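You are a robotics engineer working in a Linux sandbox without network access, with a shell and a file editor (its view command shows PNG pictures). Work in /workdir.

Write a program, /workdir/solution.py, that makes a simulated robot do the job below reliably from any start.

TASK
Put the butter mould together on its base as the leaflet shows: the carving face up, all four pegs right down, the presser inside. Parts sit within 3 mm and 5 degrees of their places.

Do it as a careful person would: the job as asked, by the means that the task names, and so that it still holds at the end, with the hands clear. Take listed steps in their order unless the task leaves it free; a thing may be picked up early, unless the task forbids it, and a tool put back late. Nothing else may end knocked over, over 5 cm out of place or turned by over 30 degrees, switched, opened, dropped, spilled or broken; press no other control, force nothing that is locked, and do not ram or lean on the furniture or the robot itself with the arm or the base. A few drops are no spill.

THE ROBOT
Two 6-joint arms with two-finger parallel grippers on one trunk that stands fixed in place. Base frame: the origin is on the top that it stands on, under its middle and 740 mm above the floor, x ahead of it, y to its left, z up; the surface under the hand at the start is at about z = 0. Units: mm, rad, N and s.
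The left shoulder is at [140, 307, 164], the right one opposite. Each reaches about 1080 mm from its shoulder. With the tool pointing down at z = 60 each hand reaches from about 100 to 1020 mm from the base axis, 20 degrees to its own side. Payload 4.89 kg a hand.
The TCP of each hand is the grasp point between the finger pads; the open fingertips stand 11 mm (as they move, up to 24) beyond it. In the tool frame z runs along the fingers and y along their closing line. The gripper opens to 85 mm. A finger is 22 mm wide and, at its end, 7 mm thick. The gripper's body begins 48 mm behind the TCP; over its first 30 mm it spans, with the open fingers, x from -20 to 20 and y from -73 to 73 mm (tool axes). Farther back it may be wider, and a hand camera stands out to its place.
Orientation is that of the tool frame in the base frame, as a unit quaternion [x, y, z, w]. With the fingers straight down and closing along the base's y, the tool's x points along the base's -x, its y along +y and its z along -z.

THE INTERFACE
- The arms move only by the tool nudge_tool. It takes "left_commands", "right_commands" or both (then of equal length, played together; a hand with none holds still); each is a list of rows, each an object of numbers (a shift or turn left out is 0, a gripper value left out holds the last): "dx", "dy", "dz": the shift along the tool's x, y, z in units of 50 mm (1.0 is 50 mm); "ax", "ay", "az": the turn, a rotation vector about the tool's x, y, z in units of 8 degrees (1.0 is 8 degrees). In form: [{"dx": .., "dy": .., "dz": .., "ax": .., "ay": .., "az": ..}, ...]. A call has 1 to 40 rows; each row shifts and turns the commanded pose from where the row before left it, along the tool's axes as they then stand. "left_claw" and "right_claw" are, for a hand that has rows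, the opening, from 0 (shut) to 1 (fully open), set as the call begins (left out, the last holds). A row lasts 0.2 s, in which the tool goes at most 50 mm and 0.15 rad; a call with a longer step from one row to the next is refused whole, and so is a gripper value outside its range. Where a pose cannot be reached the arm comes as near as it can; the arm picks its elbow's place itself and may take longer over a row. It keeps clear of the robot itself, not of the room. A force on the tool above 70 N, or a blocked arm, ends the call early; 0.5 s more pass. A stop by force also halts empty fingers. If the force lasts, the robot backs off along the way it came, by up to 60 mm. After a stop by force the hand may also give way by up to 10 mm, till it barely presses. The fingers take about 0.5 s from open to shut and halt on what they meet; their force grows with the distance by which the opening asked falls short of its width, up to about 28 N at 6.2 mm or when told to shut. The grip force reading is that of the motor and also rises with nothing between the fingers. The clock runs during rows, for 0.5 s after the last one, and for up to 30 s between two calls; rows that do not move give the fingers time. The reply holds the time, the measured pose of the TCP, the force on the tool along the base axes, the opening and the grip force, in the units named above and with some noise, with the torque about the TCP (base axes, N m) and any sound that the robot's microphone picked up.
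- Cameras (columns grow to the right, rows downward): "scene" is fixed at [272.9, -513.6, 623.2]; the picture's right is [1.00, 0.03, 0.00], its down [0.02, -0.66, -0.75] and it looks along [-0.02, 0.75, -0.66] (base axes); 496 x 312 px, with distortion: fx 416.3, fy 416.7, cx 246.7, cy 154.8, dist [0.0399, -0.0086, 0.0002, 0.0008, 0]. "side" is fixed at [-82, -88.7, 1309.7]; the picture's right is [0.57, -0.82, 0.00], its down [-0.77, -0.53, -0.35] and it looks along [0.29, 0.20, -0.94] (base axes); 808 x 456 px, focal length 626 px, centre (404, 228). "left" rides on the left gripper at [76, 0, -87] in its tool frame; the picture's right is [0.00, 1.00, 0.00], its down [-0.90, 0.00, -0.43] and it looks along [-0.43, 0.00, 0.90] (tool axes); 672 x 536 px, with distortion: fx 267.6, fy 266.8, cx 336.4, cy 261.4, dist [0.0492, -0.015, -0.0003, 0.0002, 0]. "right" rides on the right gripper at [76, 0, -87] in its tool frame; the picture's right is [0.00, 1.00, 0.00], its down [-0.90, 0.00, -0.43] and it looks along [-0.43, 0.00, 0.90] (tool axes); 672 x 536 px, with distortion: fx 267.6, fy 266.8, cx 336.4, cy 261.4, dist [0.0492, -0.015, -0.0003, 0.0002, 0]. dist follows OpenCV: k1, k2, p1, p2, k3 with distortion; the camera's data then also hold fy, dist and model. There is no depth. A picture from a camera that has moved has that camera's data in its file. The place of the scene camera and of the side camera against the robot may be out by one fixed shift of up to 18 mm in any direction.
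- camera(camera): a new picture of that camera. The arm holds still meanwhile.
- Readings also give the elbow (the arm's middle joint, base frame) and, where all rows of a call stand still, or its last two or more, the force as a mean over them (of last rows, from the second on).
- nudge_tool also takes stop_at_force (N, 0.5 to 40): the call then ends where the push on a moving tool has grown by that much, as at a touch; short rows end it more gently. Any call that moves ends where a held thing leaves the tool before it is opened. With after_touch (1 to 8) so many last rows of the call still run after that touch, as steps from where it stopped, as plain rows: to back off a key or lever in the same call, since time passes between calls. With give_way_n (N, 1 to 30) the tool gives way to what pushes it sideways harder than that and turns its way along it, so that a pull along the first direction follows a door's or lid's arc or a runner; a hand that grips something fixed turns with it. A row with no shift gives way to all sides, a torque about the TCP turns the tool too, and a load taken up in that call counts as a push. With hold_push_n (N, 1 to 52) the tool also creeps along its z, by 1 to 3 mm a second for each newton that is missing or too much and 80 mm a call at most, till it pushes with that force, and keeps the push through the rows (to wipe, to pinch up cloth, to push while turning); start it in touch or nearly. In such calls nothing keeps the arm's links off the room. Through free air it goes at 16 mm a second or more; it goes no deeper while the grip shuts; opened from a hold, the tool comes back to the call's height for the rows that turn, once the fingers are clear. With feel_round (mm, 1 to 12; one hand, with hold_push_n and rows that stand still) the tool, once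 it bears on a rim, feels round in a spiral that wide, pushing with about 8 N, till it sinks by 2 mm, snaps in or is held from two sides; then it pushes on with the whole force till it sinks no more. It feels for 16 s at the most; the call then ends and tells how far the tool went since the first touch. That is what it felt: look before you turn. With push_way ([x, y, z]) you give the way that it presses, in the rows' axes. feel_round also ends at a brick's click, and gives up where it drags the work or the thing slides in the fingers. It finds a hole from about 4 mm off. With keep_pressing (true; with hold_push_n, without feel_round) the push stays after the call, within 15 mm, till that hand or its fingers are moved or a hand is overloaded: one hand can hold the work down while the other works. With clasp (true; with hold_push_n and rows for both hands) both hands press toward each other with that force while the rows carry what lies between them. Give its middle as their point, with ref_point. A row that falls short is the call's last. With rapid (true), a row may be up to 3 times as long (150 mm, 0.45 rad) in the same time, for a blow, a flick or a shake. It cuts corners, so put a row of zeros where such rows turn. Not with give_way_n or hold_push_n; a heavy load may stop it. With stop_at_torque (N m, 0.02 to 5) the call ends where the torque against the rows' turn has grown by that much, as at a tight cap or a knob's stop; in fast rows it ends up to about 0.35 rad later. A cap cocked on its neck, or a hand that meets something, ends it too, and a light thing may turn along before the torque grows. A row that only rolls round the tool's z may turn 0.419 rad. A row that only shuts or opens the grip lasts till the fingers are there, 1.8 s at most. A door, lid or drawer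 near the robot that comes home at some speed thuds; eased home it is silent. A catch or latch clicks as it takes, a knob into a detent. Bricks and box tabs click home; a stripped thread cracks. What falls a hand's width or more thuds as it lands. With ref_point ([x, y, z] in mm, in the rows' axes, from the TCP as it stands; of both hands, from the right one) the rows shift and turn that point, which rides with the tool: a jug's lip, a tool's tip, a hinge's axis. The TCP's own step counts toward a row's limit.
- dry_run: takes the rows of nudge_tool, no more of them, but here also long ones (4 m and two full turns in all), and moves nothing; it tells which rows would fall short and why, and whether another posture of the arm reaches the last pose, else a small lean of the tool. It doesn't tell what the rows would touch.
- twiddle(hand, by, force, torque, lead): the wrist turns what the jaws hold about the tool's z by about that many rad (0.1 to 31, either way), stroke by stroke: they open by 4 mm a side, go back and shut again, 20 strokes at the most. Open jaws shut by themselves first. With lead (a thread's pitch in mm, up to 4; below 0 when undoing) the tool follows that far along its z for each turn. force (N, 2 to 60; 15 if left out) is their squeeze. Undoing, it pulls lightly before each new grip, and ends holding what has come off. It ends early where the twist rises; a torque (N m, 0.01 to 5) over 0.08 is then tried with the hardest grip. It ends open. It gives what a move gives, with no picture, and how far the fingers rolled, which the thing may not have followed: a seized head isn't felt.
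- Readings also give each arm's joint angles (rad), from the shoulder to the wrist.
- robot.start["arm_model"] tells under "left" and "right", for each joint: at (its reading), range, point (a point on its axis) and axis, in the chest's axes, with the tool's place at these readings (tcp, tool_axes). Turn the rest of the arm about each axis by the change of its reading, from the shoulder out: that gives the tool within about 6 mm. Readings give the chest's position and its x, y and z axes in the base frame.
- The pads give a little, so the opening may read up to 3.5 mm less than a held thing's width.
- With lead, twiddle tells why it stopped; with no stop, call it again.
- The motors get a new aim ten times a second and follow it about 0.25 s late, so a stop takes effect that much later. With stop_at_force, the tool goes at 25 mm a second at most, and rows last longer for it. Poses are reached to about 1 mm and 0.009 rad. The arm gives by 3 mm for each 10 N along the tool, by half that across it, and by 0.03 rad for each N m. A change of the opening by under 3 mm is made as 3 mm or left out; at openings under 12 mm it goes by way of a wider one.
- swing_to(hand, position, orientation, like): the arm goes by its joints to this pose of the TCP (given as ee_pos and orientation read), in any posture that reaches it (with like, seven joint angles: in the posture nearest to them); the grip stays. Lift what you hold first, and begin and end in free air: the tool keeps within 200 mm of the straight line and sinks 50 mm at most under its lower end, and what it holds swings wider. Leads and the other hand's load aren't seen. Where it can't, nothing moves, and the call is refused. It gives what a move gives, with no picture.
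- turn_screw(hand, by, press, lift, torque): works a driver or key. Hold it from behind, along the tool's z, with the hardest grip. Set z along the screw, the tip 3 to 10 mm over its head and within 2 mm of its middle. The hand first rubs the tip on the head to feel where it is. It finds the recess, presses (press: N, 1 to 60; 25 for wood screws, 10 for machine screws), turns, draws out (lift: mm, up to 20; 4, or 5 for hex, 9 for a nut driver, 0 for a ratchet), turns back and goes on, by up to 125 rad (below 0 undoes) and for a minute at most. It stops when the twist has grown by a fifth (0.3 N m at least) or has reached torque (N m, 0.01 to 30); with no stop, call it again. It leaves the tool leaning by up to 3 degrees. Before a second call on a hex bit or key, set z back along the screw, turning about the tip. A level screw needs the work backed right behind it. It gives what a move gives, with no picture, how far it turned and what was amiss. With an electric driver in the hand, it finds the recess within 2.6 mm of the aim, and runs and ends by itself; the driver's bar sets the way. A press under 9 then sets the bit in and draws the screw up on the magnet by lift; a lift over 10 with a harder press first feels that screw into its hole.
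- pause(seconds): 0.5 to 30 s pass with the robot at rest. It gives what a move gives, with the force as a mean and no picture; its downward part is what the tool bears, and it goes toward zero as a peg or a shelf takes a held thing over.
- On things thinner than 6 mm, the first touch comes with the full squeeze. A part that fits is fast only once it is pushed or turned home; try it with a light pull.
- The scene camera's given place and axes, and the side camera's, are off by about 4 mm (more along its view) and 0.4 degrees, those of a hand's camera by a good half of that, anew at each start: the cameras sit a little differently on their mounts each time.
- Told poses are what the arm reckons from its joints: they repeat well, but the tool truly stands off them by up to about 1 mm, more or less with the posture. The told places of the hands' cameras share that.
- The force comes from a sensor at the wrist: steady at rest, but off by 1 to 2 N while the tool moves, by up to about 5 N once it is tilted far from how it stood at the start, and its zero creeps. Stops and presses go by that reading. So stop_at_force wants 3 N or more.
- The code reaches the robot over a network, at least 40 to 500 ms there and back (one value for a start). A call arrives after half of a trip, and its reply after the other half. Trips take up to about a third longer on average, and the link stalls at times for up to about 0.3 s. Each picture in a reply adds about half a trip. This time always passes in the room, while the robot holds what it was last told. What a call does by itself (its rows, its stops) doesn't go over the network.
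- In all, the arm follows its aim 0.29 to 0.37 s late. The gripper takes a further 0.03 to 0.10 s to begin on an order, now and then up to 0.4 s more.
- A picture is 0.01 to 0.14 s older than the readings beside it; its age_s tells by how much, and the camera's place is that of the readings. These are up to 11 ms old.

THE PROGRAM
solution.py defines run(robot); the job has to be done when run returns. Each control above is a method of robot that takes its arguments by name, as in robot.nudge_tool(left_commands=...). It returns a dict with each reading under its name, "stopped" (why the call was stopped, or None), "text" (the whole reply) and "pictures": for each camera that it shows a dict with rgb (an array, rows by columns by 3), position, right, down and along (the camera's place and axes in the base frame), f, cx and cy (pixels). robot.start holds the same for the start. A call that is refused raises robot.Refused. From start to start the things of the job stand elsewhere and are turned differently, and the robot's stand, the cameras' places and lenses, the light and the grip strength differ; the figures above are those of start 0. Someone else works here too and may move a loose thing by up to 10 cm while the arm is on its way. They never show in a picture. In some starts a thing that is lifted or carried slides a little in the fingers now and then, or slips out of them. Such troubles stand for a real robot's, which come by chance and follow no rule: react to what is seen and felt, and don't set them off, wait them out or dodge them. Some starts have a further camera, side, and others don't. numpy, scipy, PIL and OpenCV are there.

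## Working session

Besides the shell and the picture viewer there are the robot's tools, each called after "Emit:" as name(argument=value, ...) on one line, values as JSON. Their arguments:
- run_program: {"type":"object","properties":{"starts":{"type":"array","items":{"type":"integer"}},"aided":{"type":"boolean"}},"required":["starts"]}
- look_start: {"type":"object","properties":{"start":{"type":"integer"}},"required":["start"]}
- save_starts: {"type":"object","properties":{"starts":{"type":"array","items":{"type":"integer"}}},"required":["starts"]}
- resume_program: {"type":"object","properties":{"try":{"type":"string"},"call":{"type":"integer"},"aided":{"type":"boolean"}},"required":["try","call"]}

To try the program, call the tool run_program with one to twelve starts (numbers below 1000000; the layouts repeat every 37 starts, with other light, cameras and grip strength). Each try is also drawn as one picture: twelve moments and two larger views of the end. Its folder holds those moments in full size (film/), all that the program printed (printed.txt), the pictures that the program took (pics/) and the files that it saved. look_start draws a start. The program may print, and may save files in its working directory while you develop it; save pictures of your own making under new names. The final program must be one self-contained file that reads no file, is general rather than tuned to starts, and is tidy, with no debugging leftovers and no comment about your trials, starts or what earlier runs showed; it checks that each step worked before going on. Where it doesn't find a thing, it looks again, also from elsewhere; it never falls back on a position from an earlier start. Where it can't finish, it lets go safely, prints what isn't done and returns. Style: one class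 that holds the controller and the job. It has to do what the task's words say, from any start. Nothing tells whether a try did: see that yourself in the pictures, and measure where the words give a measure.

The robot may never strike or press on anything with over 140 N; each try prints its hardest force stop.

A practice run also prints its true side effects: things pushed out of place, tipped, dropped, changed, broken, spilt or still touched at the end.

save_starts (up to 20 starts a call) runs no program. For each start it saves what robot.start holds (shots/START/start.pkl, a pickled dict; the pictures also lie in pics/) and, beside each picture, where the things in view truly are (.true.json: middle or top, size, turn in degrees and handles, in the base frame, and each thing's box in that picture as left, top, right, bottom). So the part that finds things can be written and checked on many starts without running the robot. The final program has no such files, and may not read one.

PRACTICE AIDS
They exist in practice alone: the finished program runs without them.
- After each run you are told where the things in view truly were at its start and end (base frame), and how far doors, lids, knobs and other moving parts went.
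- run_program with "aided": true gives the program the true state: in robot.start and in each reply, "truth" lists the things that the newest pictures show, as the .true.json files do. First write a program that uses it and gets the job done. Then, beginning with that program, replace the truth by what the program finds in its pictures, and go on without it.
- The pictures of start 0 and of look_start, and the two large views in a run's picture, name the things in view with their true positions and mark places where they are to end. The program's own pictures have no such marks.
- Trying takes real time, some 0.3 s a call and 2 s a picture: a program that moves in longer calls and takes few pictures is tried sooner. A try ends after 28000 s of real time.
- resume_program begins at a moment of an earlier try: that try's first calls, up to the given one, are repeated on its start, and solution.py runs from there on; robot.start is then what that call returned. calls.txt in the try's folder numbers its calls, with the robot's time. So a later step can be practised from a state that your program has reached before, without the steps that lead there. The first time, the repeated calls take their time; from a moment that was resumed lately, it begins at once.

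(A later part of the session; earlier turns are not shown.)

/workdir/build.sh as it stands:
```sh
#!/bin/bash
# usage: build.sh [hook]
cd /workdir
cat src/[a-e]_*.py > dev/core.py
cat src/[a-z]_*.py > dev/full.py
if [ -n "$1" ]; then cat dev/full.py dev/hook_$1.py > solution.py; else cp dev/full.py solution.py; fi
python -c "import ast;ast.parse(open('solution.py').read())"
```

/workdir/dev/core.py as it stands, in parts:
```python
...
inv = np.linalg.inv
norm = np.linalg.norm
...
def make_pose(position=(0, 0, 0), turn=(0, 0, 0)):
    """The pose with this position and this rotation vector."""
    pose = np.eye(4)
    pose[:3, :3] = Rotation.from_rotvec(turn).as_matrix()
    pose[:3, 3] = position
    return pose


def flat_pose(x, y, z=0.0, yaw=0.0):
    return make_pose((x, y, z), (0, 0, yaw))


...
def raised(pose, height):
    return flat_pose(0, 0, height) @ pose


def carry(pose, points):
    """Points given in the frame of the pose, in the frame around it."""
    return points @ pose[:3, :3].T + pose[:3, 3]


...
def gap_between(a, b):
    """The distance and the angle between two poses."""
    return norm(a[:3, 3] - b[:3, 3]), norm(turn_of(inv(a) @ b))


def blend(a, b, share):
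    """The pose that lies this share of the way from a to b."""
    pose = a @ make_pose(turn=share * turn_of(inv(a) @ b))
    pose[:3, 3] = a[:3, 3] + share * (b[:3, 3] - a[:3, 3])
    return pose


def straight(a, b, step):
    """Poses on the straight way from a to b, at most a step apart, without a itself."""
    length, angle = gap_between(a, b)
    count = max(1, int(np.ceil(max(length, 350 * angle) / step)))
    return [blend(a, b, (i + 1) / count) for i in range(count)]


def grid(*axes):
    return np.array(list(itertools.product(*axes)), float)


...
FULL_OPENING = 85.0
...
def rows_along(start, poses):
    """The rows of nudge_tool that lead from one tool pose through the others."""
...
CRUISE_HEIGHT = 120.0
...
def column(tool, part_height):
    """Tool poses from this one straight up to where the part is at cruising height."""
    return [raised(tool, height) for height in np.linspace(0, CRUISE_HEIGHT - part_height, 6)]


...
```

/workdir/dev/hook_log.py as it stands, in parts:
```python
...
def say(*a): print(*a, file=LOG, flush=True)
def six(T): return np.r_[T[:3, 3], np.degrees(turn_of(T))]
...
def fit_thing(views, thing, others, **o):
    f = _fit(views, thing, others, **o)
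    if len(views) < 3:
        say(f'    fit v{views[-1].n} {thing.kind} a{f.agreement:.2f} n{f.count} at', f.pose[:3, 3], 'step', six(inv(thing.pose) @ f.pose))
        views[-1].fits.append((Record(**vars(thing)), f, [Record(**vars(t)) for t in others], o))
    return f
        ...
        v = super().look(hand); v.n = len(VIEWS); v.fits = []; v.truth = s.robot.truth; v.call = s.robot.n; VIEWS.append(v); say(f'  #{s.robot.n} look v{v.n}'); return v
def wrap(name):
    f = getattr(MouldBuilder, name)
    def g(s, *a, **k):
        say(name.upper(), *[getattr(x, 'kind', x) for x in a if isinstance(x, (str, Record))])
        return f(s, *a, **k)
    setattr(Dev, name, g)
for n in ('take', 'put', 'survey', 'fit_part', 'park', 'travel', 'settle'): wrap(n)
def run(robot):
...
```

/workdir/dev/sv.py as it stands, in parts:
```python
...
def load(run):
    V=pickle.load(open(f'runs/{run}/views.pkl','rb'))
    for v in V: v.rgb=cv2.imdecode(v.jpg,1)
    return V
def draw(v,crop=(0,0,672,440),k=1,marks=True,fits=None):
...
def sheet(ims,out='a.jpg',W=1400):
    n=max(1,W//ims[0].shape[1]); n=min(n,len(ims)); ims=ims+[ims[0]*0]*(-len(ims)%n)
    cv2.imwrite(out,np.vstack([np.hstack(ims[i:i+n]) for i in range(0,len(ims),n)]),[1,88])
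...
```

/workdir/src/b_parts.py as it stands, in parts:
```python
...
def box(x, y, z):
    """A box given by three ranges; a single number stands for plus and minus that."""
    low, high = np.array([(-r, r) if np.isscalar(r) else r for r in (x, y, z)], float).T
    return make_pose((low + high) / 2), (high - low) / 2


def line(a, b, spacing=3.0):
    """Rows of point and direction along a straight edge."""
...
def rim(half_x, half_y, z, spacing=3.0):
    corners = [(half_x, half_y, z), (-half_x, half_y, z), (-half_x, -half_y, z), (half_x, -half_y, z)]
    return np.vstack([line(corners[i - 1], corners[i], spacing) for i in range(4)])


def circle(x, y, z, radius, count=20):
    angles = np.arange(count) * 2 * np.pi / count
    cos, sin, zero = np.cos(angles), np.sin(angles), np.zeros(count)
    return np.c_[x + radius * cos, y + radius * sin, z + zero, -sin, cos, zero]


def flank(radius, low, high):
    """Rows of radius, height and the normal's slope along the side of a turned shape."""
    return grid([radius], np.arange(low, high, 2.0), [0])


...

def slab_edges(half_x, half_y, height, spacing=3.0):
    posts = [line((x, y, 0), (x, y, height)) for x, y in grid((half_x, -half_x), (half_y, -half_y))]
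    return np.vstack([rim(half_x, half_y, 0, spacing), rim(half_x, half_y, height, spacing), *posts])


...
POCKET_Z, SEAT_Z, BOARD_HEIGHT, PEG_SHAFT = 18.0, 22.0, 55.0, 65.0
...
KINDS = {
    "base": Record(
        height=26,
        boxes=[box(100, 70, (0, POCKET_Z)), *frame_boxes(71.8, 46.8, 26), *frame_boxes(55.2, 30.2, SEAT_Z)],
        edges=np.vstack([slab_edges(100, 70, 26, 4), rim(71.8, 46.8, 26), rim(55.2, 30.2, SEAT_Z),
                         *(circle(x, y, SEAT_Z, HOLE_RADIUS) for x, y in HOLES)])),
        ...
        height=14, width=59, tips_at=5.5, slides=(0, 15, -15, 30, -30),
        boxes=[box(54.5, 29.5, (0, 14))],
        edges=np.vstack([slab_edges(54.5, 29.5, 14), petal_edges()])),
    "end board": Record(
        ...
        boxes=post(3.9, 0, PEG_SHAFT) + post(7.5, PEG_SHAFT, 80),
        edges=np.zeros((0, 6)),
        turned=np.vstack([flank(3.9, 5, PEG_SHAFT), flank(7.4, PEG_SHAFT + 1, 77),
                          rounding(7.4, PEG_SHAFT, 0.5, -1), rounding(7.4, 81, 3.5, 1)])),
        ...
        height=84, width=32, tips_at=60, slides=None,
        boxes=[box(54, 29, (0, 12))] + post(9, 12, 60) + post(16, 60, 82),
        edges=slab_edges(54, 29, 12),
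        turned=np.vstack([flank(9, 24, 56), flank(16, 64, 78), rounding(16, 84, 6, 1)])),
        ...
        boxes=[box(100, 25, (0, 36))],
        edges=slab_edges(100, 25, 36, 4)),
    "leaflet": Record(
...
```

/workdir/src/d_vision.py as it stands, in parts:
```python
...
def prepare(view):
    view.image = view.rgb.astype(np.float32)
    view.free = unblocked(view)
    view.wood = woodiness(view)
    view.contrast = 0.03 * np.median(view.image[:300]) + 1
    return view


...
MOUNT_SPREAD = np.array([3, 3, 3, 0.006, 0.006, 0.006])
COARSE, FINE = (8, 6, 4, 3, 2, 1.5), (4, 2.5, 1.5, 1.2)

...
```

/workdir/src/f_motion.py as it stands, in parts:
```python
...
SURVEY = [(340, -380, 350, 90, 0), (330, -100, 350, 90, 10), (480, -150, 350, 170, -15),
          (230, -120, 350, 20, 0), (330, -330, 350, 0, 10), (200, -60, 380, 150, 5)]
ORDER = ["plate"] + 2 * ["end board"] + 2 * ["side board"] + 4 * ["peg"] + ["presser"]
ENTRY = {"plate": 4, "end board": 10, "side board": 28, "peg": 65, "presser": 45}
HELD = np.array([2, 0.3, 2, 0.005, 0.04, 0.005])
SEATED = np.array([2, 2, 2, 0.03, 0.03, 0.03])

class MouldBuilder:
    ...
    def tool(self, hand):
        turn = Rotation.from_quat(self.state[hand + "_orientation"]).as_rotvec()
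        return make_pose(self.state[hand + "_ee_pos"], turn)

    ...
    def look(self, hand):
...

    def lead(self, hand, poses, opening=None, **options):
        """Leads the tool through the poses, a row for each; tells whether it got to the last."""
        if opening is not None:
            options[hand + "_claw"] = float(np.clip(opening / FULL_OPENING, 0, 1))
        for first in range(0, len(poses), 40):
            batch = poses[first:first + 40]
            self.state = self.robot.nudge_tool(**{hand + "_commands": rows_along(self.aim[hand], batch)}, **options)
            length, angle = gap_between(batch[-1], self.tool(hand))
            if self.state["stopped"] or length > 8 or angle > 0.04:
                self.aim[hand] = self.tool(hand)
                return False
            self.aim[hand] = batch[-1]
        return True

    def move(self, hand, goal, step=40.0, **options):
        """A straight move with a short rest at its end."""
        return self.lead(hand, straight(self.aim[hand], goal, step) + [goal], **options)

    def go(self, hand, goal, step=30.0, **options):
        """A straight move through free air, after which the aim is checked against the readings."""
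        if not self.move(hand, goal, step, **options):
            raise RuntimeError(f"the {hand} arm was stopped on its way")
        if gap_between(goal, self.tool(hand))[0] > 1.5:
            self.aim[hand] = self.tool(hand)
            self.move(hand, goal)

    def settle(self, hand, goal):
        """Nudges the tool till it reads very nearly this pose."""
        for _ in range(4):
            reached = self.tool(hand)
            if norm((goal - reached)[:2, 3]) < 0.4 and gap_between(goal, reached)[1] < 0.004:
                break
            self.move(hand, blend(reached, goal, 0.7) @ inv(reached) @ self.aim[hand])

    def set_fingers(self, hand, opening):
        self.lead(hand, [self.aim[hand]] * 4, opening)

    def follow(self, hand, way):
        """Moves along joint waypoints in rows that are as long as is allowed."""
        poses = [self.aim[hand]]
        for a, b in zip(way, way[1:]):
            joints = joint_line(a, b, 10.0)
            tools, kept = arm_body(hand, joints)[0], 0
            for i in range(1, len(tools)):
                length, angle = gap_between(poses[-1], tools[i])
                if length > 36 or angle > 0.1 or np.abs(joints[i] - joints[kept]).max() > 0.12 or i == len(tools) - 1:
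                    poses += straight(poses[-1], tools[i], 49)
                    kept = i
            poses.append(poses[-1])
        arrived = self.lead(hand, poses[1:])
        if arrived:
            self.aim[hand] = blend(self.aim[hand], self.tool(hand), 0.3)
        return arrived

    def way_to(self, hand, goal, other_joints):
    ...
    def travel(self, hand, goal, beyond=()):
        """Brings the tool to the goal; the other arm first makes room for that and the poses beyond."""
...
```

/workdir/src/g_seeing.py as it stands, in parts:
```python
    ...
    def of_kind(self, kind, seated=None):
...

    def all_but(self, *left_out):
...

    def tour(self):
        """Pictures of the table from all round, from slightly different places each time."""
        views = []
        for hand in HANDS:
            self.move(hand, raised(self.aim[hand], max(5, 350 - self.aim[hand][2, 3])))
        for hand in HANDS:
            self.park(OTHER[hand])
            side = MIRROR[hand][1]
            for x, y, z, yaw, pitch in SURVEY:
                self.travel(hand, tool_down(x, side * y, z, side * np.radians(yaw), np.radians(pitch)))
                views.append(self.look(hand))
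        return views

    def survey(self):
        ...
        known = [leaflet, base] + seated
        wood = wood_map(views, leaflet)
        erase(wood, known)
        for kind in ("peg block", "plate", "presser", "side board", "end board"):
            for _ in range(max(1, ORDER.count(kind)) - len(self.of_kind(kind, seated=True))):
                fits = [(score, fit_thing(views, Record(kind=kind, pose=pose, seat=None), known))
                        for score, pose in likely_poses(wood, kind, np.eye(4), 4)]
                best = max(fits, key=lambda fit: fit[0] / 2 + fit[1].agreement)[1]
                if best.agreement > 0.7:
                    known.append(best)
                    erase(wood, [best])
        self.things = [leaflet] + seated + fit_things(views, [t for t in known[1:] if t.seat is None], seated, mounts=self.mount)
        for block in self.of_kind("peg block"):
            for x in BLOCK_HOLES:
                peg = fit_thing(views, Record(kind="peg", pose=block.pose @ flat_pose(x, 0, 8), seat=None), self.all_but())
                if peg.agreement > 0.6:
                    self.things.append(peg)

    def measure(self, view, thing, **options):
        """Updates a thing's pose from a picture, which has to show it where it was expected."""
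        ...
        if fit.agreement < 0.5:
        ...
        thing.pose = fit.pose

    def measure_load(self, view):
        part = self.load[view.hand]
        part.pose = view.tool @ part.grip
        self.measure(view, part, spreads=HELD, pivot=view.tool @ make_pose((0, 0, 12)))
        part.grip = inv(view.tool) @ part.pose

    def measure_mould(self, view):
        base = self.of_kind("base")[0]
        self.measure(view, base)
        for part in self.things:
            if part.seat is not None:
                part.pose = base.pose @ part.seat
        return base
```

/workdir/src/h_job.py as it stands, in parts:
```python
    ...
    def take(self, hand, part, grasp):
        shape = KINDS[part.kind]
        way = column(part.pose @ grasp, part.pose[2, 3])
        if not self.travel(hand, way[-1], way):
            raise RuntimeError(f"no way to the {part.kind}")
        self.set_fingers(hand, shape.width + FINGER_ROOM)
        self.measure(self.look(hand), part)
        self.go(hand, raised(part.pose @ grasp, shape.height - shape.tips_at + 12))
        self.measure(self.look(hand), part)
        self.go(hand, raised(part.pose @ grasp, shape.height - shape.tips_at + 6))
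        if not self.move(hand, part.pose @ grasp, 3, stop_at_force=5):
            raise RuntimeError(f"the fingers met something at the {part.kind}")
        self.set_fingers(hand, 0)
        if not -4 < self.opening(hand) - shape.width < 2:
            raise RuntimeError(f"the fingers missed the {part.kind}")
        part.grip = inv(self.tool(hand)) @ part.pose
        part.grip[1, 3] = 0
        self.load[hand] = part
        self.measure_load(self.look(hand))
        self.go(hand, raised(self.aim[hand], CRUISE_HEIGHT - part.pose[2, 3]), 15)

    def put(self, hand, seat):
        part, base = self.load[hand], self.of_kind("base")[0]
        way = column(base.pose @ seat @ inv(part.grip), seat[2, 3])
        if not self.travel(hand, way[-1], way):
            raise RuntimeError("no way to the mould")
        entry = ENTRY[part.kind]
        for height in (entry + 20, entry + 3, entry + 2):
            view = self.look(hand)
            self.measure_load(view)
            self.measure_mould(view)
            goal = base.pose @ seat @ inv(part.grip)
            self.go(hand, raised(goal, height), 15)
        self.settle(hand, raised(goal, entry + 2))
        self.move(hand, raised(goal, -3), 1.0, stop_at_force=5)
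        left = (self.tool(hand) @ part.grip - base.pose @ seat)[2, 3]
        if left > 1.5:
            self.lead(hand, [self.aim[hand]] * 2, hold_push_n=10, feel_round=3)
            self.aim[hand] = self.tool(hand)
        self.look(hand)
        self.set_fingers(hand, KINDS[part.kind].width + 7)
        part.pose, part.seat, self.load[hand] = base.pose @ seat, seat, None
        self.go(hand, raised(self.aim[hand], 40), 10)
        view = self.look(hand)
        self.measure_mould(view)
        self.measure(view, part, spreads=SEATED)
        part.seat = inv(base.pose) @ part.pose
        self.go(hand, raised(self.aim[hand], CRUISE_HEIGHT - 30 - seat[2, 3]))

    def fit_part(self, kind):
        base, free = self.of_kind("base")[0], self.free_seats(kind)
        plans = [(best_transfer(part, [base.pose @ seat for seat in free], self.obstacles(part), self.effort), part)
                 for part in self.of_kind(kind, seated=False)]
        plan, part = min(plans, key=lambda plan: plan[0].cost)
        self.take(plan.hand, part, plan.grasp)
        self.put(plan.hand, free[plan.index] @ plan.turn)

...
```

```bash
cd /workdir
python - <<'E'
p='src/b_parts.py'; s=open(p).read()
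s=s.replace('''def slab_edges(half_x, half_y, height, spacing=3.0):
    posts = [line((x, y, 0), (x, y, height)) for x, y in grid((half_x, -half_x), (half_y, -half_y))]
    return np.vstack([rim(half_x, half_y, 0, spacing), rim(half_x, half_y, height, spacing), *posts])
''','''def slab_edges(half_x, half_y, low, high, spacing=3.0):
    posts = [line((x, y, low), (x, y, high)) for x, y in grid((half_x, -half_x), (half_y, -half_y))]
    return np.vstack([rim(half_x, half_y, low, spacing), rim(half_x, half_y, high, spacing), *posts])
''')
s=s.replace("slab_edges(100, 70, 26, 4)","slab_edges(100, 70, 0, 26, 4)").replace("slab_edges(100, 25, 36, 4)","slab_edges(100, 25, 0, 36, 4)")
s=s.replace("boxes=[box(54.5, 29.5, (0, 14))]","boxes=[box(54.3, 29.3, (0.4, 13.6))]").replace("slab_edges(54.5, 29.5, 14)","slab_edges(54.3, 29.3, 0.4, 13.6)")
s=s.replace("boxes=[box(54, 29, (0, 12))]","boxes=[box(53.8, 28.8, (0.4, 11.6))]").replace("slab_edges(54, 29, 12)","slab_edges(53.8, 28.8, 0.4, 11.6)")
open(p,'w').write(s)

p='src/f_motion.py'; s=open(p).read()
a=s.index("    def lead(self"); b=s.index("    def follow(self")
s=s[:a]+'''    def lead(self, hand, poses, opening=None, **options):
        """Leads the tool through the poses, a row for each; tells whether it got to the last."""
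        if opening is not None:
            options[hand + "_claw"] = float(np.clip(opening / FULL_OPENING, 0, 1))
        for first in range(0, len(poses), 40):
            start, batch = self.aim[hand], poses[first:first + 40]
            self.state = self.robot.nudge_tool(**{hand + "_commands": rows_along(start, batch)}, **options)
            reached, stopped = self.tool(hand), self.state["stopped"] or ""
            length, angle = gap_between(batch[-1], reached)
            if "on the row's line" in stopped:
                passed = [pose for a, b in zip([start, *batch], batch) for pose in straight(a, b, 0.2)]
                self.aim[hand] = min(passed, key=lambda pose: norm((pose - reached)[:3, 3]))
                return False
            if stopped or length > 8 or angle > 0.04:
                self.aim[hand] = reached
                return False
            self.aim[hand] = batch[-1]
        return True

    def glide(self, hand, poses):
        """Moves through free air, rests, and checks the reckoned aim against the readings."""
        arrived = self.lead(hand, poses + 2 * poses[-1:])
        strayed = gap_between(self.aim[hand], self.tool(hand))[0] > 2.5
        self.aim[hand] = blend(self.aim[hand], self.tool(hand), 1.0 if strayed else 0.15)
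        return arrived

    def go(self, hand, goal, step=30.0):
        if not self.glide(hand, straight(self.aim[hand], goal, step)):
            raise RuntimeError(f"the {hand} arm was stopped on its way")

    def grope(self, hand, goal, step, force):
        """A slow, straight move that ends at a touch; tells whether the way was free."""
        return self.lead(hand, straight(self.aim[hand], goal, step), stop_at_force=force)

    def set_fingers(self, hand, opening):
        self.lead(hand, [self.aim[hand]] * 4, opening)

'''+s[b:]
s=s.replace('''            poses.append(poses[-1])
        arrived = self.lead(hand, poses[1:])
        if arrived:
            self.aim[hand] = blend(self.aim[hand], self.tool(hand), 0.3)
        return arrived
''','''            poses.append(poses[-1])
        return self.glide(hand, poses[1:])
''')
s=s.replace('''ENTRY = {"plate": 4, "end board": 10, "side board": 28, "peg": 65, "presser": 45}
''','''ENTRY = {"plate": 4, "end board": 10, "side board": 28, "peg": 65, "presser": 45}
SEARCH = [(0, 0), (0, 0), (0.5, 0.4), (-0.5, -0.4), (-0.5, 0.4), (0.5, -0.4), (0, 0), (1, 0), (-1, 0), (0, 1), (0, -1)]
''')
open(p,'w').write(s)

p='src/g_seeing.py'; s=open(p).read()
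s=s.replace("self.move(hand, raised(self.aim[hand], max(5, 350 - self.aim[hand][2, 3])))","self.glide(hand, straight(self.aim[hand], raised(self.aim[hand], max(5, 350 - self.aim[hand][2, 3])), 40))")
s=s.replace("best.agreement > 0.7","best.agreement > 0.62").replace("peg.agreement > 0.6","peg.agreement > 0.5")
open(p,'w').write(s)

p='src/h_job.py'; s=open(p).read()
s=s.replace("if not self.move(hand, part.pose @ grasp, 3, stop_at_force=5):","if not self.grope(hand, part.pose @ grasp, 3, 5):")
a=s.index("    def put(self"); b=s.index("    def fit_part(self")
s=s[:a]+'''    def sight(self, hand, seat):
        """Measures the held part and the mould in one picture. Gives the tool pose that would
        seat the part, and how far above its seat the part's higher end is."""
        part, view = self.load[hand], self.look(hand)
        self.measure_load(view)
        target = self.measure_mould(view).pose @ seat
        reach = np.abs(KINDS[part.kind].boxes[0][1][0])
        offset = inv(target) @ part.pose
        return target, offset[2, 3] + reach * abs(offset[2, 0])

    def put(self, hand, seat):
        part, base = self.load[hand], self.of_kind("base")[0]
        way = column(base.pose @ seat @ inv(part.grip), seat[2, 3])
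        if not self.travel(hand, way[-1], way):
            raise RuntimeError("no way to the mould")
        outward = np.sign(inv(seat)[1, 3]) * -1.0 * part.kind.endswith("board")
        level = ENTRY[part.kind] + 2
        target, _ = self.sight(hand, seat)
        self.go(hand, target @ flat_pose(0, 1.8 * outward, level + 8) @ inv(part.grip), 15)
        for tap, (x, y) in enumerate(SEARCH):
            target, height = self.sight(hand, seat)
            if height < 2:
                break
            level = min(level, height + 1.5)
            stages = [(1.8, level, 7)] * (outward != 0 and level > 8) + [(0, min(level, 7) if outward else level, -2.5)]
            for shift, high, low in stages:
                high, low = (target @ flat_pose(x, y + shift * outward, z) @ inv(part.grip) for z in (high, low))
                self.go(hand, high, 5)
                if not self.grope(hand, low, 0.8, 3.5):
                    break
        else:
            raise RuntimeError(f"the {part.kind} doesn't go into its place")
        if part.kind == "end board":
            self.go(hand, self.aim[hand] @ part.grip @ flat_pose(0, 0.5 * outward, 0.3) @ inv(part.grip))
        self.set_fingers(hand, KINDS[part.kind].width + 7)
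        part.pose, part.seat, self.load[hand] = base.pose @ seat, seat, None
        self.go(hand, raised(self.aim[hand], 40), 10)
        view = self.look(hand)
        self.measure_mould(view)
        self.measure(view, part, spreads=SEATED)
        part.seat = inv(base.pose) @ part.pose
        self.go(hand, raised(self.aim[hand], CRUISE_HEIGHT - 30 - seat[2, 3]))

'''+s[b:]
open(p,'w').write(s)
p='dev/hook_log.py'; s=open(p).read()
s=s.replace(", 'settle')",")")
s=s.replace("def wrap(name):","""    def sight(s, hand, seat):
        t, h = super().sight(hand, seat); say('    SIGHT', s.load[hand].kind, 'h %.1f' % h, six(inv(t) @ s.load[hand].pose)); return t, h
def wrap(name):""")
open(p,'w').write(s)
E
./build.sh log
cat > dev/taps.sh <<'E'
#!/bin/bash
for d in runs/$1*; do echo -n "${d#runs/}:"; grep -E "^TAKE|SIGHT|left the tool|^SURVEY" $d/log.txt | awk '{if($1=="TAKE"){printf " | %s",substr($3,1,3);n=0} else if($1=="SIGHT"){n++; if(n>2){for(i=1;i<NF;i++)if($i=="h")printf " %s",$(i+1)}} else if($1=="SURVEY")printf " SV"; else printf " SLIP"}'; echo; done
E
chmod +x dev/taps.sh
```

```text
(no output)
```

Emit:
run_program(starts=[1,3,4,7], aided=true)

```text
start 1: the program ran to its end; ended at 106 s after 43 calls; force stops 0; side effects: bm print is still touched; picture: runs/014_start1/film.png
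truly, at the start (base frame, mm): mould base middle [348.0, 104.0, 13.0], turned 87.0 degrees; carved plate middle [115.0, 219.0, 7.0], turned -165.0 degrees; end board middle [120.0, 28.0, 28.0], turned 129.0 degrees; side board middle [251.0, 386.0, 28.0], turned -149.0 degrees; end board middle [13.0, -127.0, 28.0], turned 176.0 degrees; side board middle [409.0, 311.0, 28.0], turned 6.0 degrees; corner peg middle [344.0, -76.0, 49.0], turned -77.0 degrees; corner peg middle [355.0, -125.0, 49.0], turned -77.0 degrees; corner peg middle [367.0, -173.0, 49.0], turned -77.0 degrees; corner peg middle [378.0, -222.0, 49.0], turned -77.0 degrees; butter presser middle [324.0, -356.0, 42.0], turned 79.0 degrees; leaflet middle [611.0, 50.0, 133.0], turned -90.0 degrees; buttermilk basin middle [600.0, -410.0, 43.0], turned -90.0 degrees; peg block middle [361.0, -149.0, 18.0], turned -77.0 degrees
truly, at the end (base frame, mm): mould base middle [348.0, 104.0, 13.0], turned 87.0 degrees; carved plate middle [348.0, 104.0, 40.0], turned 87.0 degrees; end board middle [120.0, 28.0, 28.0], turned 129.0 degrees; side board middle [251.0, 386.0, 28.0], turned -149.0 degrees; end board middle [13.0, -127.0, 28.0], turned 176.0 degrees; side board middle [409.0, 311.0, 28.0], turned 6.0 degrees; corner peg middle [344.0, -76.0, 49.0], turned -77.0 degrees; corner peg middle [355.0, -125.0, 49.0], turned -77.0 degrees; corner peg middle [367.0, -173.0, 49.0], turned -77.0 degrees; corner peg middle [378.0, -222.0, 49.0], turned -77.0 degrees; butter presser middle [324.0, -356.0, 42.0], turned 79.0 degrees; peg block middle [361.0, -149.0, 18.0], turned -77.0 degrees; leaflet middle [611.0, 50.0, 133.0], turned -90.0 degrees
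    ~~~~~~~~~~~~~~~~~~^~~~~~~~~~~~~~~~~~~~~~~~~~~~~~
TypeError: can't multiply sequence by non-int of type 'numpy.bool'

start 3: the program ran to its end; ended at 112 s after 43 calls; force stops 0; side effects: bm print is still touched; picture: runs/014_start3/film.png
truly, at the start (base frame, mm): mould base middle [378.0, 166.0, 13.0], turned 168.0 degrees; carved plate middle [285.0, 429.0, 7.0], turned -131.0 degrees; end board middle [307.0, 4.0, 28.0], turned 122.0 degrees; side board middle [170.0, 241.0, 28.0], turned 151.0 degrees; end board middle [356.0, -105.0, 28.0], turned -79.0 degrees; side board middle [454.0, 345.0, 28.0], turned -36.0 degrees; corner peg middle [457.0, 27.0, 49.0], turned -78.0 degrees; corner peg middle [467.0, -22.0, 49.0], turned -78.0 degrees; corner peg middle [478.0, -70.0, 49.0], turned -78.0 degrees; corner peg middle [489.0, -119.0, 49.0], turned -78.0 degrees; butter presser middle [210.0, -165.0, 42.0], turned -38.0 degrees; leaflet middle [644.0, 251.0, 133.0], turned -90.0 degrees; buttermilk basin middle [650.0, -310.0, 43.0], turned -90.0 degrees; peg block middle [473.0, -46.0, 18.0], turned -78.0 degrees
truly, at the end (base frame, mm): mould base middle [378.0, 166.0, 13.0], turned 168.0 degrees; carved plate middle [379.0, 167.0, 39.0], turned 168.0 degrees; end board middle [307.0, 4.0, 28.0], turned 122.0 degrees; side board middle [170.0, 241.0, 28.0], turned 151.0 degrees; end board middle [356.0, -105.0, 28.0], turned -79.0 degrees; side board middle [454.0, 345.0, 28.0], turned -36.0 degrees; corner peg middle [457.0, 27.0, 49.0], turned -78.0 degrees; corner peg middle [467.0, -22.0, 49.0], turned -78.0 degrees; corner peg middle [478.0, -70.0, 49.0], turned -78.0 degrees; corner peg middle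 [489.0, -119.0, 49.0], turned -78.0 degrees; butter presser middle [210.0, -165.0, 42.0], turned -38.0 degrees; peg block middle [473.0, -46.0, 18.0], turned -78.0 degrees; leaflet middle [644.0, 251.0, 133.0], turned -90.0 degrees
    ~~~~~~~~~~~~~~~~~~^~~~~~~~~~~~~~~~~~~~~~~~~~~~~~
TypeError: can't multiply sequence by non-int of type 'numpy.bool'

start 4: the program ran to its end; ended at 108 s after 43 calls; force stops 0; side effects: bm print is still touched; picture: runs/014_start4/film.png
truly, at the start (base frame, mm): mould base middle [316.0, 160.0, 13.0], turned -168.0 degrees; carved plate middle [43.0, 245.0, 7.0], turned 63.0 degrees; end board middle [115.0, 101.0, 28.0], turned 35.0 degrees; side board middle [298.0, 333.0, 28.0], turned 118.0 degrees; end board middle [268.0, -26.0, 28.0], turned 73.0 degrees; side board middle [322.0, 465.0, 28.0], turned 176.0 degrees; corner peg middle [408.0, 10.0, 49.0], turned -97.0 degrees; corner peg middle [402.0, -40.0, 49.0], turned -97.0 degrees; corner peg middle [396.0, -90.0, 49.0], turned -97.0 degrees; corner peg middle [391.0, -139.0, 49.0], turned -97.0 degrees; butter presser middle [86.0, -115.0, 42.0], turned 4.0 degrees; buttermilk basin middle [600.0, -310.0, 43.0], turned -90.0 degrees; leaflet middle [581.0, 127.0, 133.0], turned -89.0 degrees; peg block middle [399.0, -65.0, 18.0], turned -97.0 degrees
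truly, at the end (base frame, mm): mould base middle [316.0, 160.0, 13.0], turned -168.0 degrees; carved plate middle [316.0, 162.0, 39.0], turned 12.0 degrees; end board middle [115.0, 101.0, 28.0], turned 35.0 degrees; side board middle [298.0, 333.0, 28.0], turned 118.0 degrees; end board middle [268.0, -26.0, 28.0], turned 73.0 degrees; side board middle [322.0, 465.0, 28.0], turned 176.0 degrees; corner peg middle [408.0, 10.0, 49.0], turned -97.0 degrees; corner peg middle [402.0, -40.0, 49.0], turned -97.0 degrees; corner peg middle [396.0, -90.0, 49.0], turned -97.0 degrees; corner peg middle [391.0, -139.0, 49.0], turned -97.0 degrees; butter presser middle [86.0, -115.0, 42.0], turned 4.0 degrees; peg block middle [399.0, -65.0, 18.0], turned -97.0 degrees; leaflet middle [581.0, 127.0, 133.0], turned -89.0 degrees
    ~~~~~~~~~~~~~~~~~~^~~~~~~~~~~~~~~~~~~~~~~~~~~~~~
TypeError: can't multiply sequence by non-int of type 'numpy.bool'

start 7: the program ran to its end; ended at 110 s after 43 calls; force stops 0; side effects: bm print is still touched; picture: runs/014_start7/film.png
truly, at the start (base frame, mm): mould base middle [298.0, 0.0, 13.0], turned -91.0 degrees; carved plate middle [89.0, 217.0, 7.0], turned 111.0 degrees; end board middle [84.0, -125.0, 28.0], turned 2.0 degrees; side board middle [327.0, 225.0, 28.0], turned -94.0 degrees; end board middle [139.0, 28.0, 28.0], turned -107.0 degrees; side board middle [480.0, 148.0, 28.0], turned 104.0 degrees; corner peg middle [360.0, -167.0, 49.0], turned -78.0 degrees; corner peg middle [371.0, -216.0, 49.0], turned -78.0 degrees; corner peg middle [382.0, -265.0, 49.0], turned -78.0 degrees; corner peg middle [392.0, -314.0, 49.0], turned -78.0 degrees; butter presser middle [200.0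, -404.0, 42.0], turned -106.0 degrees; leaflet middle [660.0, 89.0, 133.0], turned -89.0 degrees; peg block middle [376.0, -240.0, 18.0], turned -78.0 degrees; buttermilk basin middle [650.0, -510.0, 43.0], turned -90.0 degrees; chicory canister middle [690.0, -830.0, 67.0], turned -82.0 degrees
truly, at the end (base frame, mm): mould base middle [298.0, 0.0, 13.0], turned -91.0 degrees; carved plate middle [298.0, -1.0, 39.0], turned 89.0 degrees; end board middle [84.0, -125.0, 28.0], turned 2.0 degrees; side board middle [327.0, 225.0, 28.0], turned -94.0 degrees; end board middle [139.0, 28.0, 28.0], turned -107.0 degrees; side board middle [480.0, 148.0, 28.0], turned 104.0 degrees; corner peg middle [360.0, -167.0, 49.0], turned -78.0 degrees; corner peg middle [371.0, -216.0, 49.0], turned -78.0 degrees; corner peg middle [382.0, -265.0, 49.0], turned -78.0 degrees; corner peg middle [392.0, -314.0, 49.0], turned -78.0 degrees; butter presser middle [200.0, -404.0, 42.0], turned -106.0 degrees; peg block middle [376.0, -240.0, 18.0], turned -78.0 degrees; leaflet middle [660.0, 89.0, 133.0], turned -89.0 degrees
    ~~~~~~~~~~~~~~~~~~^~~~~~~~~~~~~~~~~~~~~~~~~~~~~~
TypeError: can't multiply sequence by non-int of type 'numpy.bool'
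```

```bash
cd /workdir; sed -i 's/\* (outward != 0 and level > 8)/* bool(outward and level > 8)/' src/h_job.py; ./build.sh log
```

```text
(no output)
```

Emit:
run_program(starts=[3], aided=true)

```text
start 3: the program ran to its end; ended at 448 s after 219 calls; force stops 0; side effects: bm peg is still touched; picture: runs/015_start3/film.png
truly, at the start (base frame, mm): mould base middle [378.0, 166.0, 13.0], turned 168.0 degrees; carved plate middle [285.0, 429.0, 7.0], turned -131.0 degrees; end board middle [307.0, 4.0, 28.0], turned 122.0 degrees; side board middle [170.0, 241.0, 28.0], turned 151.0 degrees; end board middle [356.0, -105.0, 28.0], turned -79.0 degrees; side board middle [454.0, 345.0, 28.0], turned -36.0 degrees; corner peg middle [457.0, 27.0, 49.0], turned -78.0 degrees; corner peg middle [467.0, -22.0, 49.0], turned -78.0 degrees; corner peg middle [478.0, -70.0, 49.0], turned -78.0 degrees; corner peg middle [489.0, -119.0, 49.0], turned -78.0 degrees; butter presser middle [210.0, -165.0, 42.0], turned -38.0 degrees; leaflet middle [644.0, 251.0, 133.0], turned -90.0 degrees; buttermilk basin middle [650.0, -310.0, 43.0], turned -90.0 degrees; peg block middle [473.0, -46.0, 18.0], turned -78.0 degrees
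truly, at the end (base frame, mm): mould base middle [378.0, 166.0, 13.0], turned 168.0 degrees; carved plate middle [378.0, 167.0, 25.0], turned 168.0 degrees; end board middle [440.0, 154.0, 50.0], turned 78.0 degrees; side board middle [387.0, 204.0, 50.0], turned 168.0 degrees; end board middle [316.0, 180.0, 50.0], turned -102.0 degrees; side board middle [370.0, 130.0, 50.0], turned -12.0 degrees; corner peg middle [432.0, 117.0, 53.0], turned -80.0 degrees; corner peg middle [467.0, -22.0, 49.0], turned -78.0 degrees; corner peg middle [478.0, -70.0, 49.0], turned -78.0 degrees; corner peg middle [489.0, -119.0, 49.0], turned -78.0 degrees; butter presser middle [210.0, -165.0, 42.0], turned -38.0 degrees; peg block middle [473.0, -46.0, 18.0], turned -78.0 degrees; leaflet middle [644.0, 251.0, 133.0], turned -90.0 degrees
the left arm was stopped on its way
the peg isn't seen where it was
```

```bash
cd /workdir; dev/taps.sh 015; sed -n '/^TAKE.* peg/,$p' runs/015_start3/log.txt | head -60 | cut -c1-170
```

```text
015_start3: SV | pla 0.2 | end 4.1 3.6 0.1 | end 4.6 0.7 | sid SLIP SV | sid 0.2 | sid 0.3 | peg 66.3 66.0
TAKE right peg
TRAVEL right
  #195 t403.5 r rows14  pos [456.6  26.9 213. ] F [0.3 0.6 0.3] w 22.8 g 0 
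  #196 t405.0 r rows4 {'right_claw': 0.29} pos [456.6  26.9 212.9] F [0.2 0.6 0.2] w 25.8 g 0 
  #197 look v65
    fit v65 peg a0.81 n70 at [456.81  26.97   9.27] step [ 0.22  0.18 -0.04 -0.    0.   -0.  ]
  #198 t407.0 r rows5  pos [456.8  27.2 126.5] F [0.4 0.3 1. ] w 25.8 g 0 
  #199 look v66
    fit v66 peg a0.78 n96 at [456.87  27.01   9.36] step [ 0.03 -0.07  0.09  0.06 -0.    0.  ]
  #200 t408.6 r rows3  pos [457.  27. 121.] F [0.6 0.5 0.7] w 25.8 g 0 
  #201 t410.7 r rows7 {'stop_at_force': 5} pos [456.9  27.1 101.8] F [0.8 0.7 0.5] w 25.8 g 0 
  #202 t412.9 r rows4 {'right_claw': 0.0} pos [456.9  27.1 101.9] F [0.4 0.4 0.4] w 15.0 g 42 
  #203 look v67
    fit v67 peg a0.83 n59 at [456.92  26.55   9.62] step [-0.47  0.65  0.2   0.23  0.03 -0.  ]
  #204 t415.9 r rows10  pos [456.8  26.8 212.1] F [ 0.3  0.6 -0.1] w 15.0 g 42 
PUT right
TRAVEL right
  #205 t418.2 r rows8  pos [432.1 115.9 213. ] F [-0.1  0.1  0.6] w 15.0 g 42 
  #206 look v68
    fit v68 peg a0.76 n84 at [432.15 114.49 121.5 ] step [-1.46 -0.15  0.38 -0.07  0.98 -0.01]
    fit v68 base a0.96 n152 at [378.91 166.25   1.07] step [-0.47 -0.32  0.22  0.02 -0.02 -0.03]
    SIGHT peg h 108.5 [ -0.85  -0.22 108.46  -0.09   0.77   0.24]
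  #207 t420.2 r rows5  pos [431.8 116.  180.3] F [0.4 0.6 0.5] w 15.0 g 42 
  #208 look v69
    fit v69 peg a0.69 n84 at [432.43 114.4   88.65] step [-1.19 -0.1   0.4  -0.    0.63 -0.  ]
    fit v69 base a0.93 n191 at [378.82 165.82   0.83] step [-0.01  0.43 -0.24 -0.03  0.    0.03]
    SIGHT peg h 75.9 [-0.51 -0.46 75.87 -0.23  0.56 -0.3 ]
  #209 t422.0 r rows4  pos [431.5 115.7 171.9] F [0.4 0.3 0.8] w 15.0 g 42 
  #210 t423.6 r rows40 {'stop_at_force': 3.5} pos [431.6 116.  171.1] F [0.3 0.7 1.8] w 15.0 g 42 in row 5 (right hand): the force on the tool changed by as much as was a
  #211 look v70
    fit v70 peg a0.55 n80 at [432.07 117.13  79.16] step [ 1.2   0.23 -0.48  0.08 -0.73  0.  ]
    fit v70 base a0.94 n152 at [378.63 166.24   0.94] step [ 0.27 -0.36  0.11  0.07 -0.01 -0.05]
    SIGHT peg h 66.3 [ 1.66  0.19 66.23  0.04 -0.98 -0.09]
  #212 t425.2 r rows3  pos [431.8 116.2 171.8] F [0.6 0.1 0.6] w 15.0 g 42 
  #213 t426.9 r rows40 {'stop_at_force': 3.5} pos [431.7 116.3 170.7] F [-0.1  0.   1.2] w 15.0 g 42 in row 5 (right hand): the force on the tool changed by as much as wa
  #214 look v71
    fit v71 peg a0.60 n83 at [432.48 117.94  78.95] step [ 1.58  0.09 -0.29  0.04 -1.03  0.01]
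    fit v71 base a0.94 n152 at [378.83 166.31   0.99] step [-0.18 -0.11  0.05  0.   -0.01  0.01]
    SIGHT peg h 66.0 [ 2.41  0.16 65.98  0.06 -1.32 -0.08]
  #215 t428.7 r rows4  pos [431.6 117.1 172.6] F [0.2 0.4 0.2] w 15.0 g 42 
  #216 t437.4 r rows40 {'stop_at_force': 3.5} pos [431.2 116.5 140.7] F [0.3 0.6 0.6] w 15.0 g 42 
  #217 t446.2 r rows40 {'stop_at_force': 3.5} pos [431.6 116.3 109.2] F [0.3 0.8 0.8] w 15.0 g 42 
  #218 t448.2 r rows7 {'stop_at_force': 3.5} pos [432.1 116.4 106.2] F [0.1 0.  1.2] w 15.0 g 42 in row 7 (right hand): the force on the tool changed by as much as was as
  #219 look v72
    fit v72 peg a0.43 n25 at [431.98 115.84  14.07] step [-0.26 -0.   -0.03  0.    0.08 -0.  ]
```

```bash
cd /workdir; python dev/sv.py 015_start3 68 69 70 71 -z 286,190,386,370,3.4 -n; grep -B8 "left the tool" runs/015_start3/log.txt | cut -c1-150 | tail -4
```

```text
  #116 t232.4 l rows4 {'left_claw': 0.0} pos [455.2 344.5  57. ] F [ 0.7 -0.2  0.2] w 16.0 g 42 
  #117 look v38
    fit v38 side board a0.86 n98 at [455.46 345.46  -0.27] step [-0.19 -0.16 -0.55  0.03  0.08 -0.06]
  #118 t234.2 l rows11  pos [454.9 344.4 119.4] F [ 0.7 -1.1 -0.3] w 0.0 g 34 in row 5 (left hand): the held thing left the tool; the commanded pose i
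```

View /workdir/a.jpg

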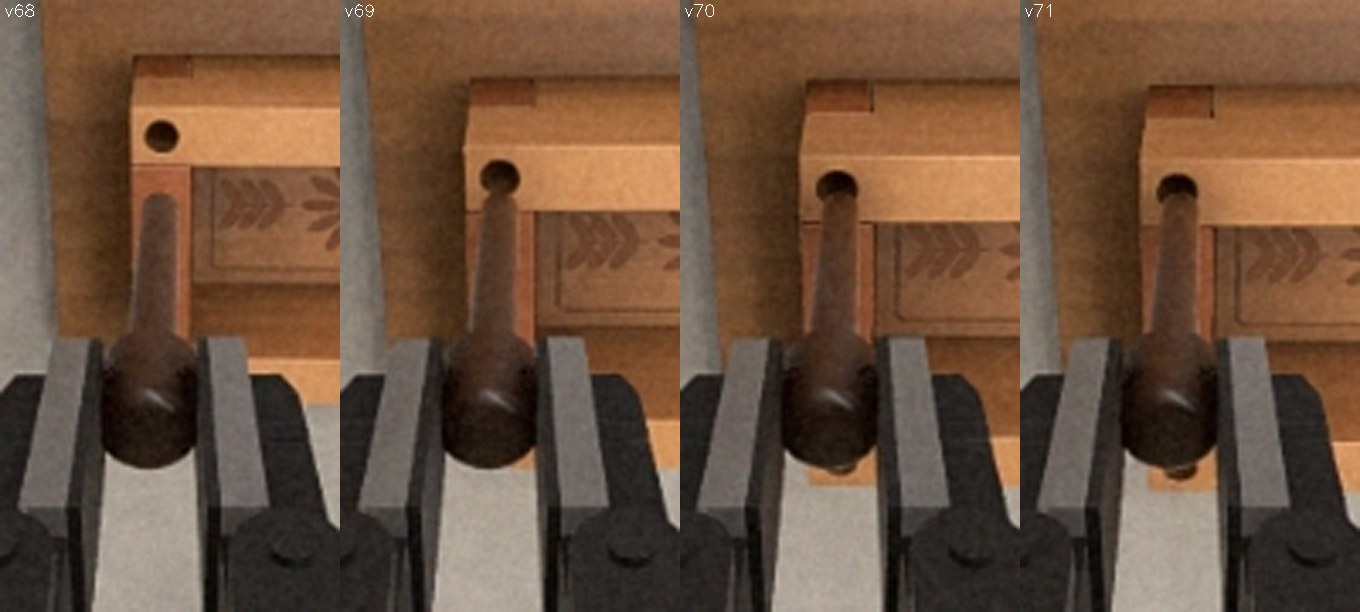

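```bash
cd /workdir
python - <<'E'
p='src/b_parts.py'; s=open(p).read()
s=s.replace("        edges=np.zeros((0, 6)),\n        turned=np.vstack([flank(3.9, 5, PEG_SHAFT)","        edges=circle(0, 0, 0.3, 3.8, 36),\n        turned=np.vstack([flank(3.9, 2, PEG_SHAFT)")
open(p,'w').write(s)
p='src/g_seeing.py'; s=open(p).read()
a=s.index("    def measure_load(")
b=s.index("    def measure_mould(")
s=s[:a]+'''    def measure_load(self, view, reaches=FINE):
        part = self.load[view.hand]
        part.pose = view.tool @ part.grip
        fit = fit_thing([view], part, self.all_but(part), spreads=HELD, reaches=reaches,
                        pivot=view.tool @ make_pose((0, 0, 12)))
        if fit.agreement > 0.5:
            part.pose, part.grip = fit.pose, inv(view.tool) @ fit.pose

'''+s[b:]
open(p,'w').write(s)
p='src/h_job.py'; s=open(p).read()
s=s.replace("def sight(self, hand, seat):","def sight(self, hand, seat, reaches):")
s=s.replace('''        self.measure_load(view)
        target = self.measure_mould(view).pose @ seat
''','''        self.measure_load(view, reaches)
        target = self.measure_mould(view).pose @ seat
        if part.kind == "peg":
            board = min(self.of_kind("side board"), key=lambda board: gap_between(board.pose, target)[0])
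            self.measure(view, board, spreads=SEATED / [2, 2, 4, 6, 6, 3], reaches=NARROW)
            holes = carry(board.pose, grid((63, -63), [0], [BOARD_HEIGHT]))
            target[:2, 3] = holes[norm(holes - target[:3, 3], axis=1).argmin(), :2]
''')
s=s.replace("target, _ = self.sight(hand, seat)","target, _ = self.sight(hand, seat, FINE)").replace("target, height = self.sight(hand, seat)","target, height = self.sight(hand, seat, NARROW)")
s=s.replace("level + 8) @","level + 12) @")
open(p,'w').write(s)
p='src/d_vision.py'; s=open(p).read()
s=s.replace("COARSE, FINE = (8, 6, 4, 3, 2, 1.5), (4, 2.5, 1.5, 1.2)","COARSE, FINE, NARROW = (8, 6, 4, 3, 2, 1.5), (4, 2.5, 1.5, 1.2), (2, 1.5, 1.2)")
open(p,'w').write(s)
p='dev/hook_log.py'; s=open(p).read()
s=s.replace("def sight(s, hand, seat):","def sight(s, hand, seat, *a):").replace("super().sight(hand, seat)","super().sight(hand, seat, *a)")
open(p,'w').write(s)
E
./build.sh log
cat > dev/t12.py <<'E'
from common import *
from sv import load,draw,sheet
V=load('015_start3'); ims=[]
for i in (67,68,69,70,71):
    v=prepare(V[i]); t0,f,others,o=v.fits[0]
    if i>67: t0.pose=v.tool@G
    g=fit_thing([v],t0,others,**dict(o,reaches=FINE if i<69 else NARROW)); G=inv(v.tool)@g.pose; print(i,g.agreement,g.count,G[:3,3],np.degrees(G[:2,2]))
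    ims.append(draw(v,(296,190,376,370),3.4,fits=[(t0,g,others,o)]))
sheet(ims)
E
python dev/t12.py
```

```text
67 0.8225806451612904 57 [ 0.17  0.65 92.35] [ 0.26 -0.51]
68 0.8 105 [-0.63  0.68 92.02] [ 1.01 -0.58]
69 0.6909090909090909 105 [-0.51  0.58 91.35] [ 1.39 -0.61]
70 0.7117117117117117 106 [-0.25  1.05 91.7 ] [ 1.09 -0.82]
71 0.7297297297297297 106 [-0.38  1.18 91.91] [ 1.05 -0.88]
```

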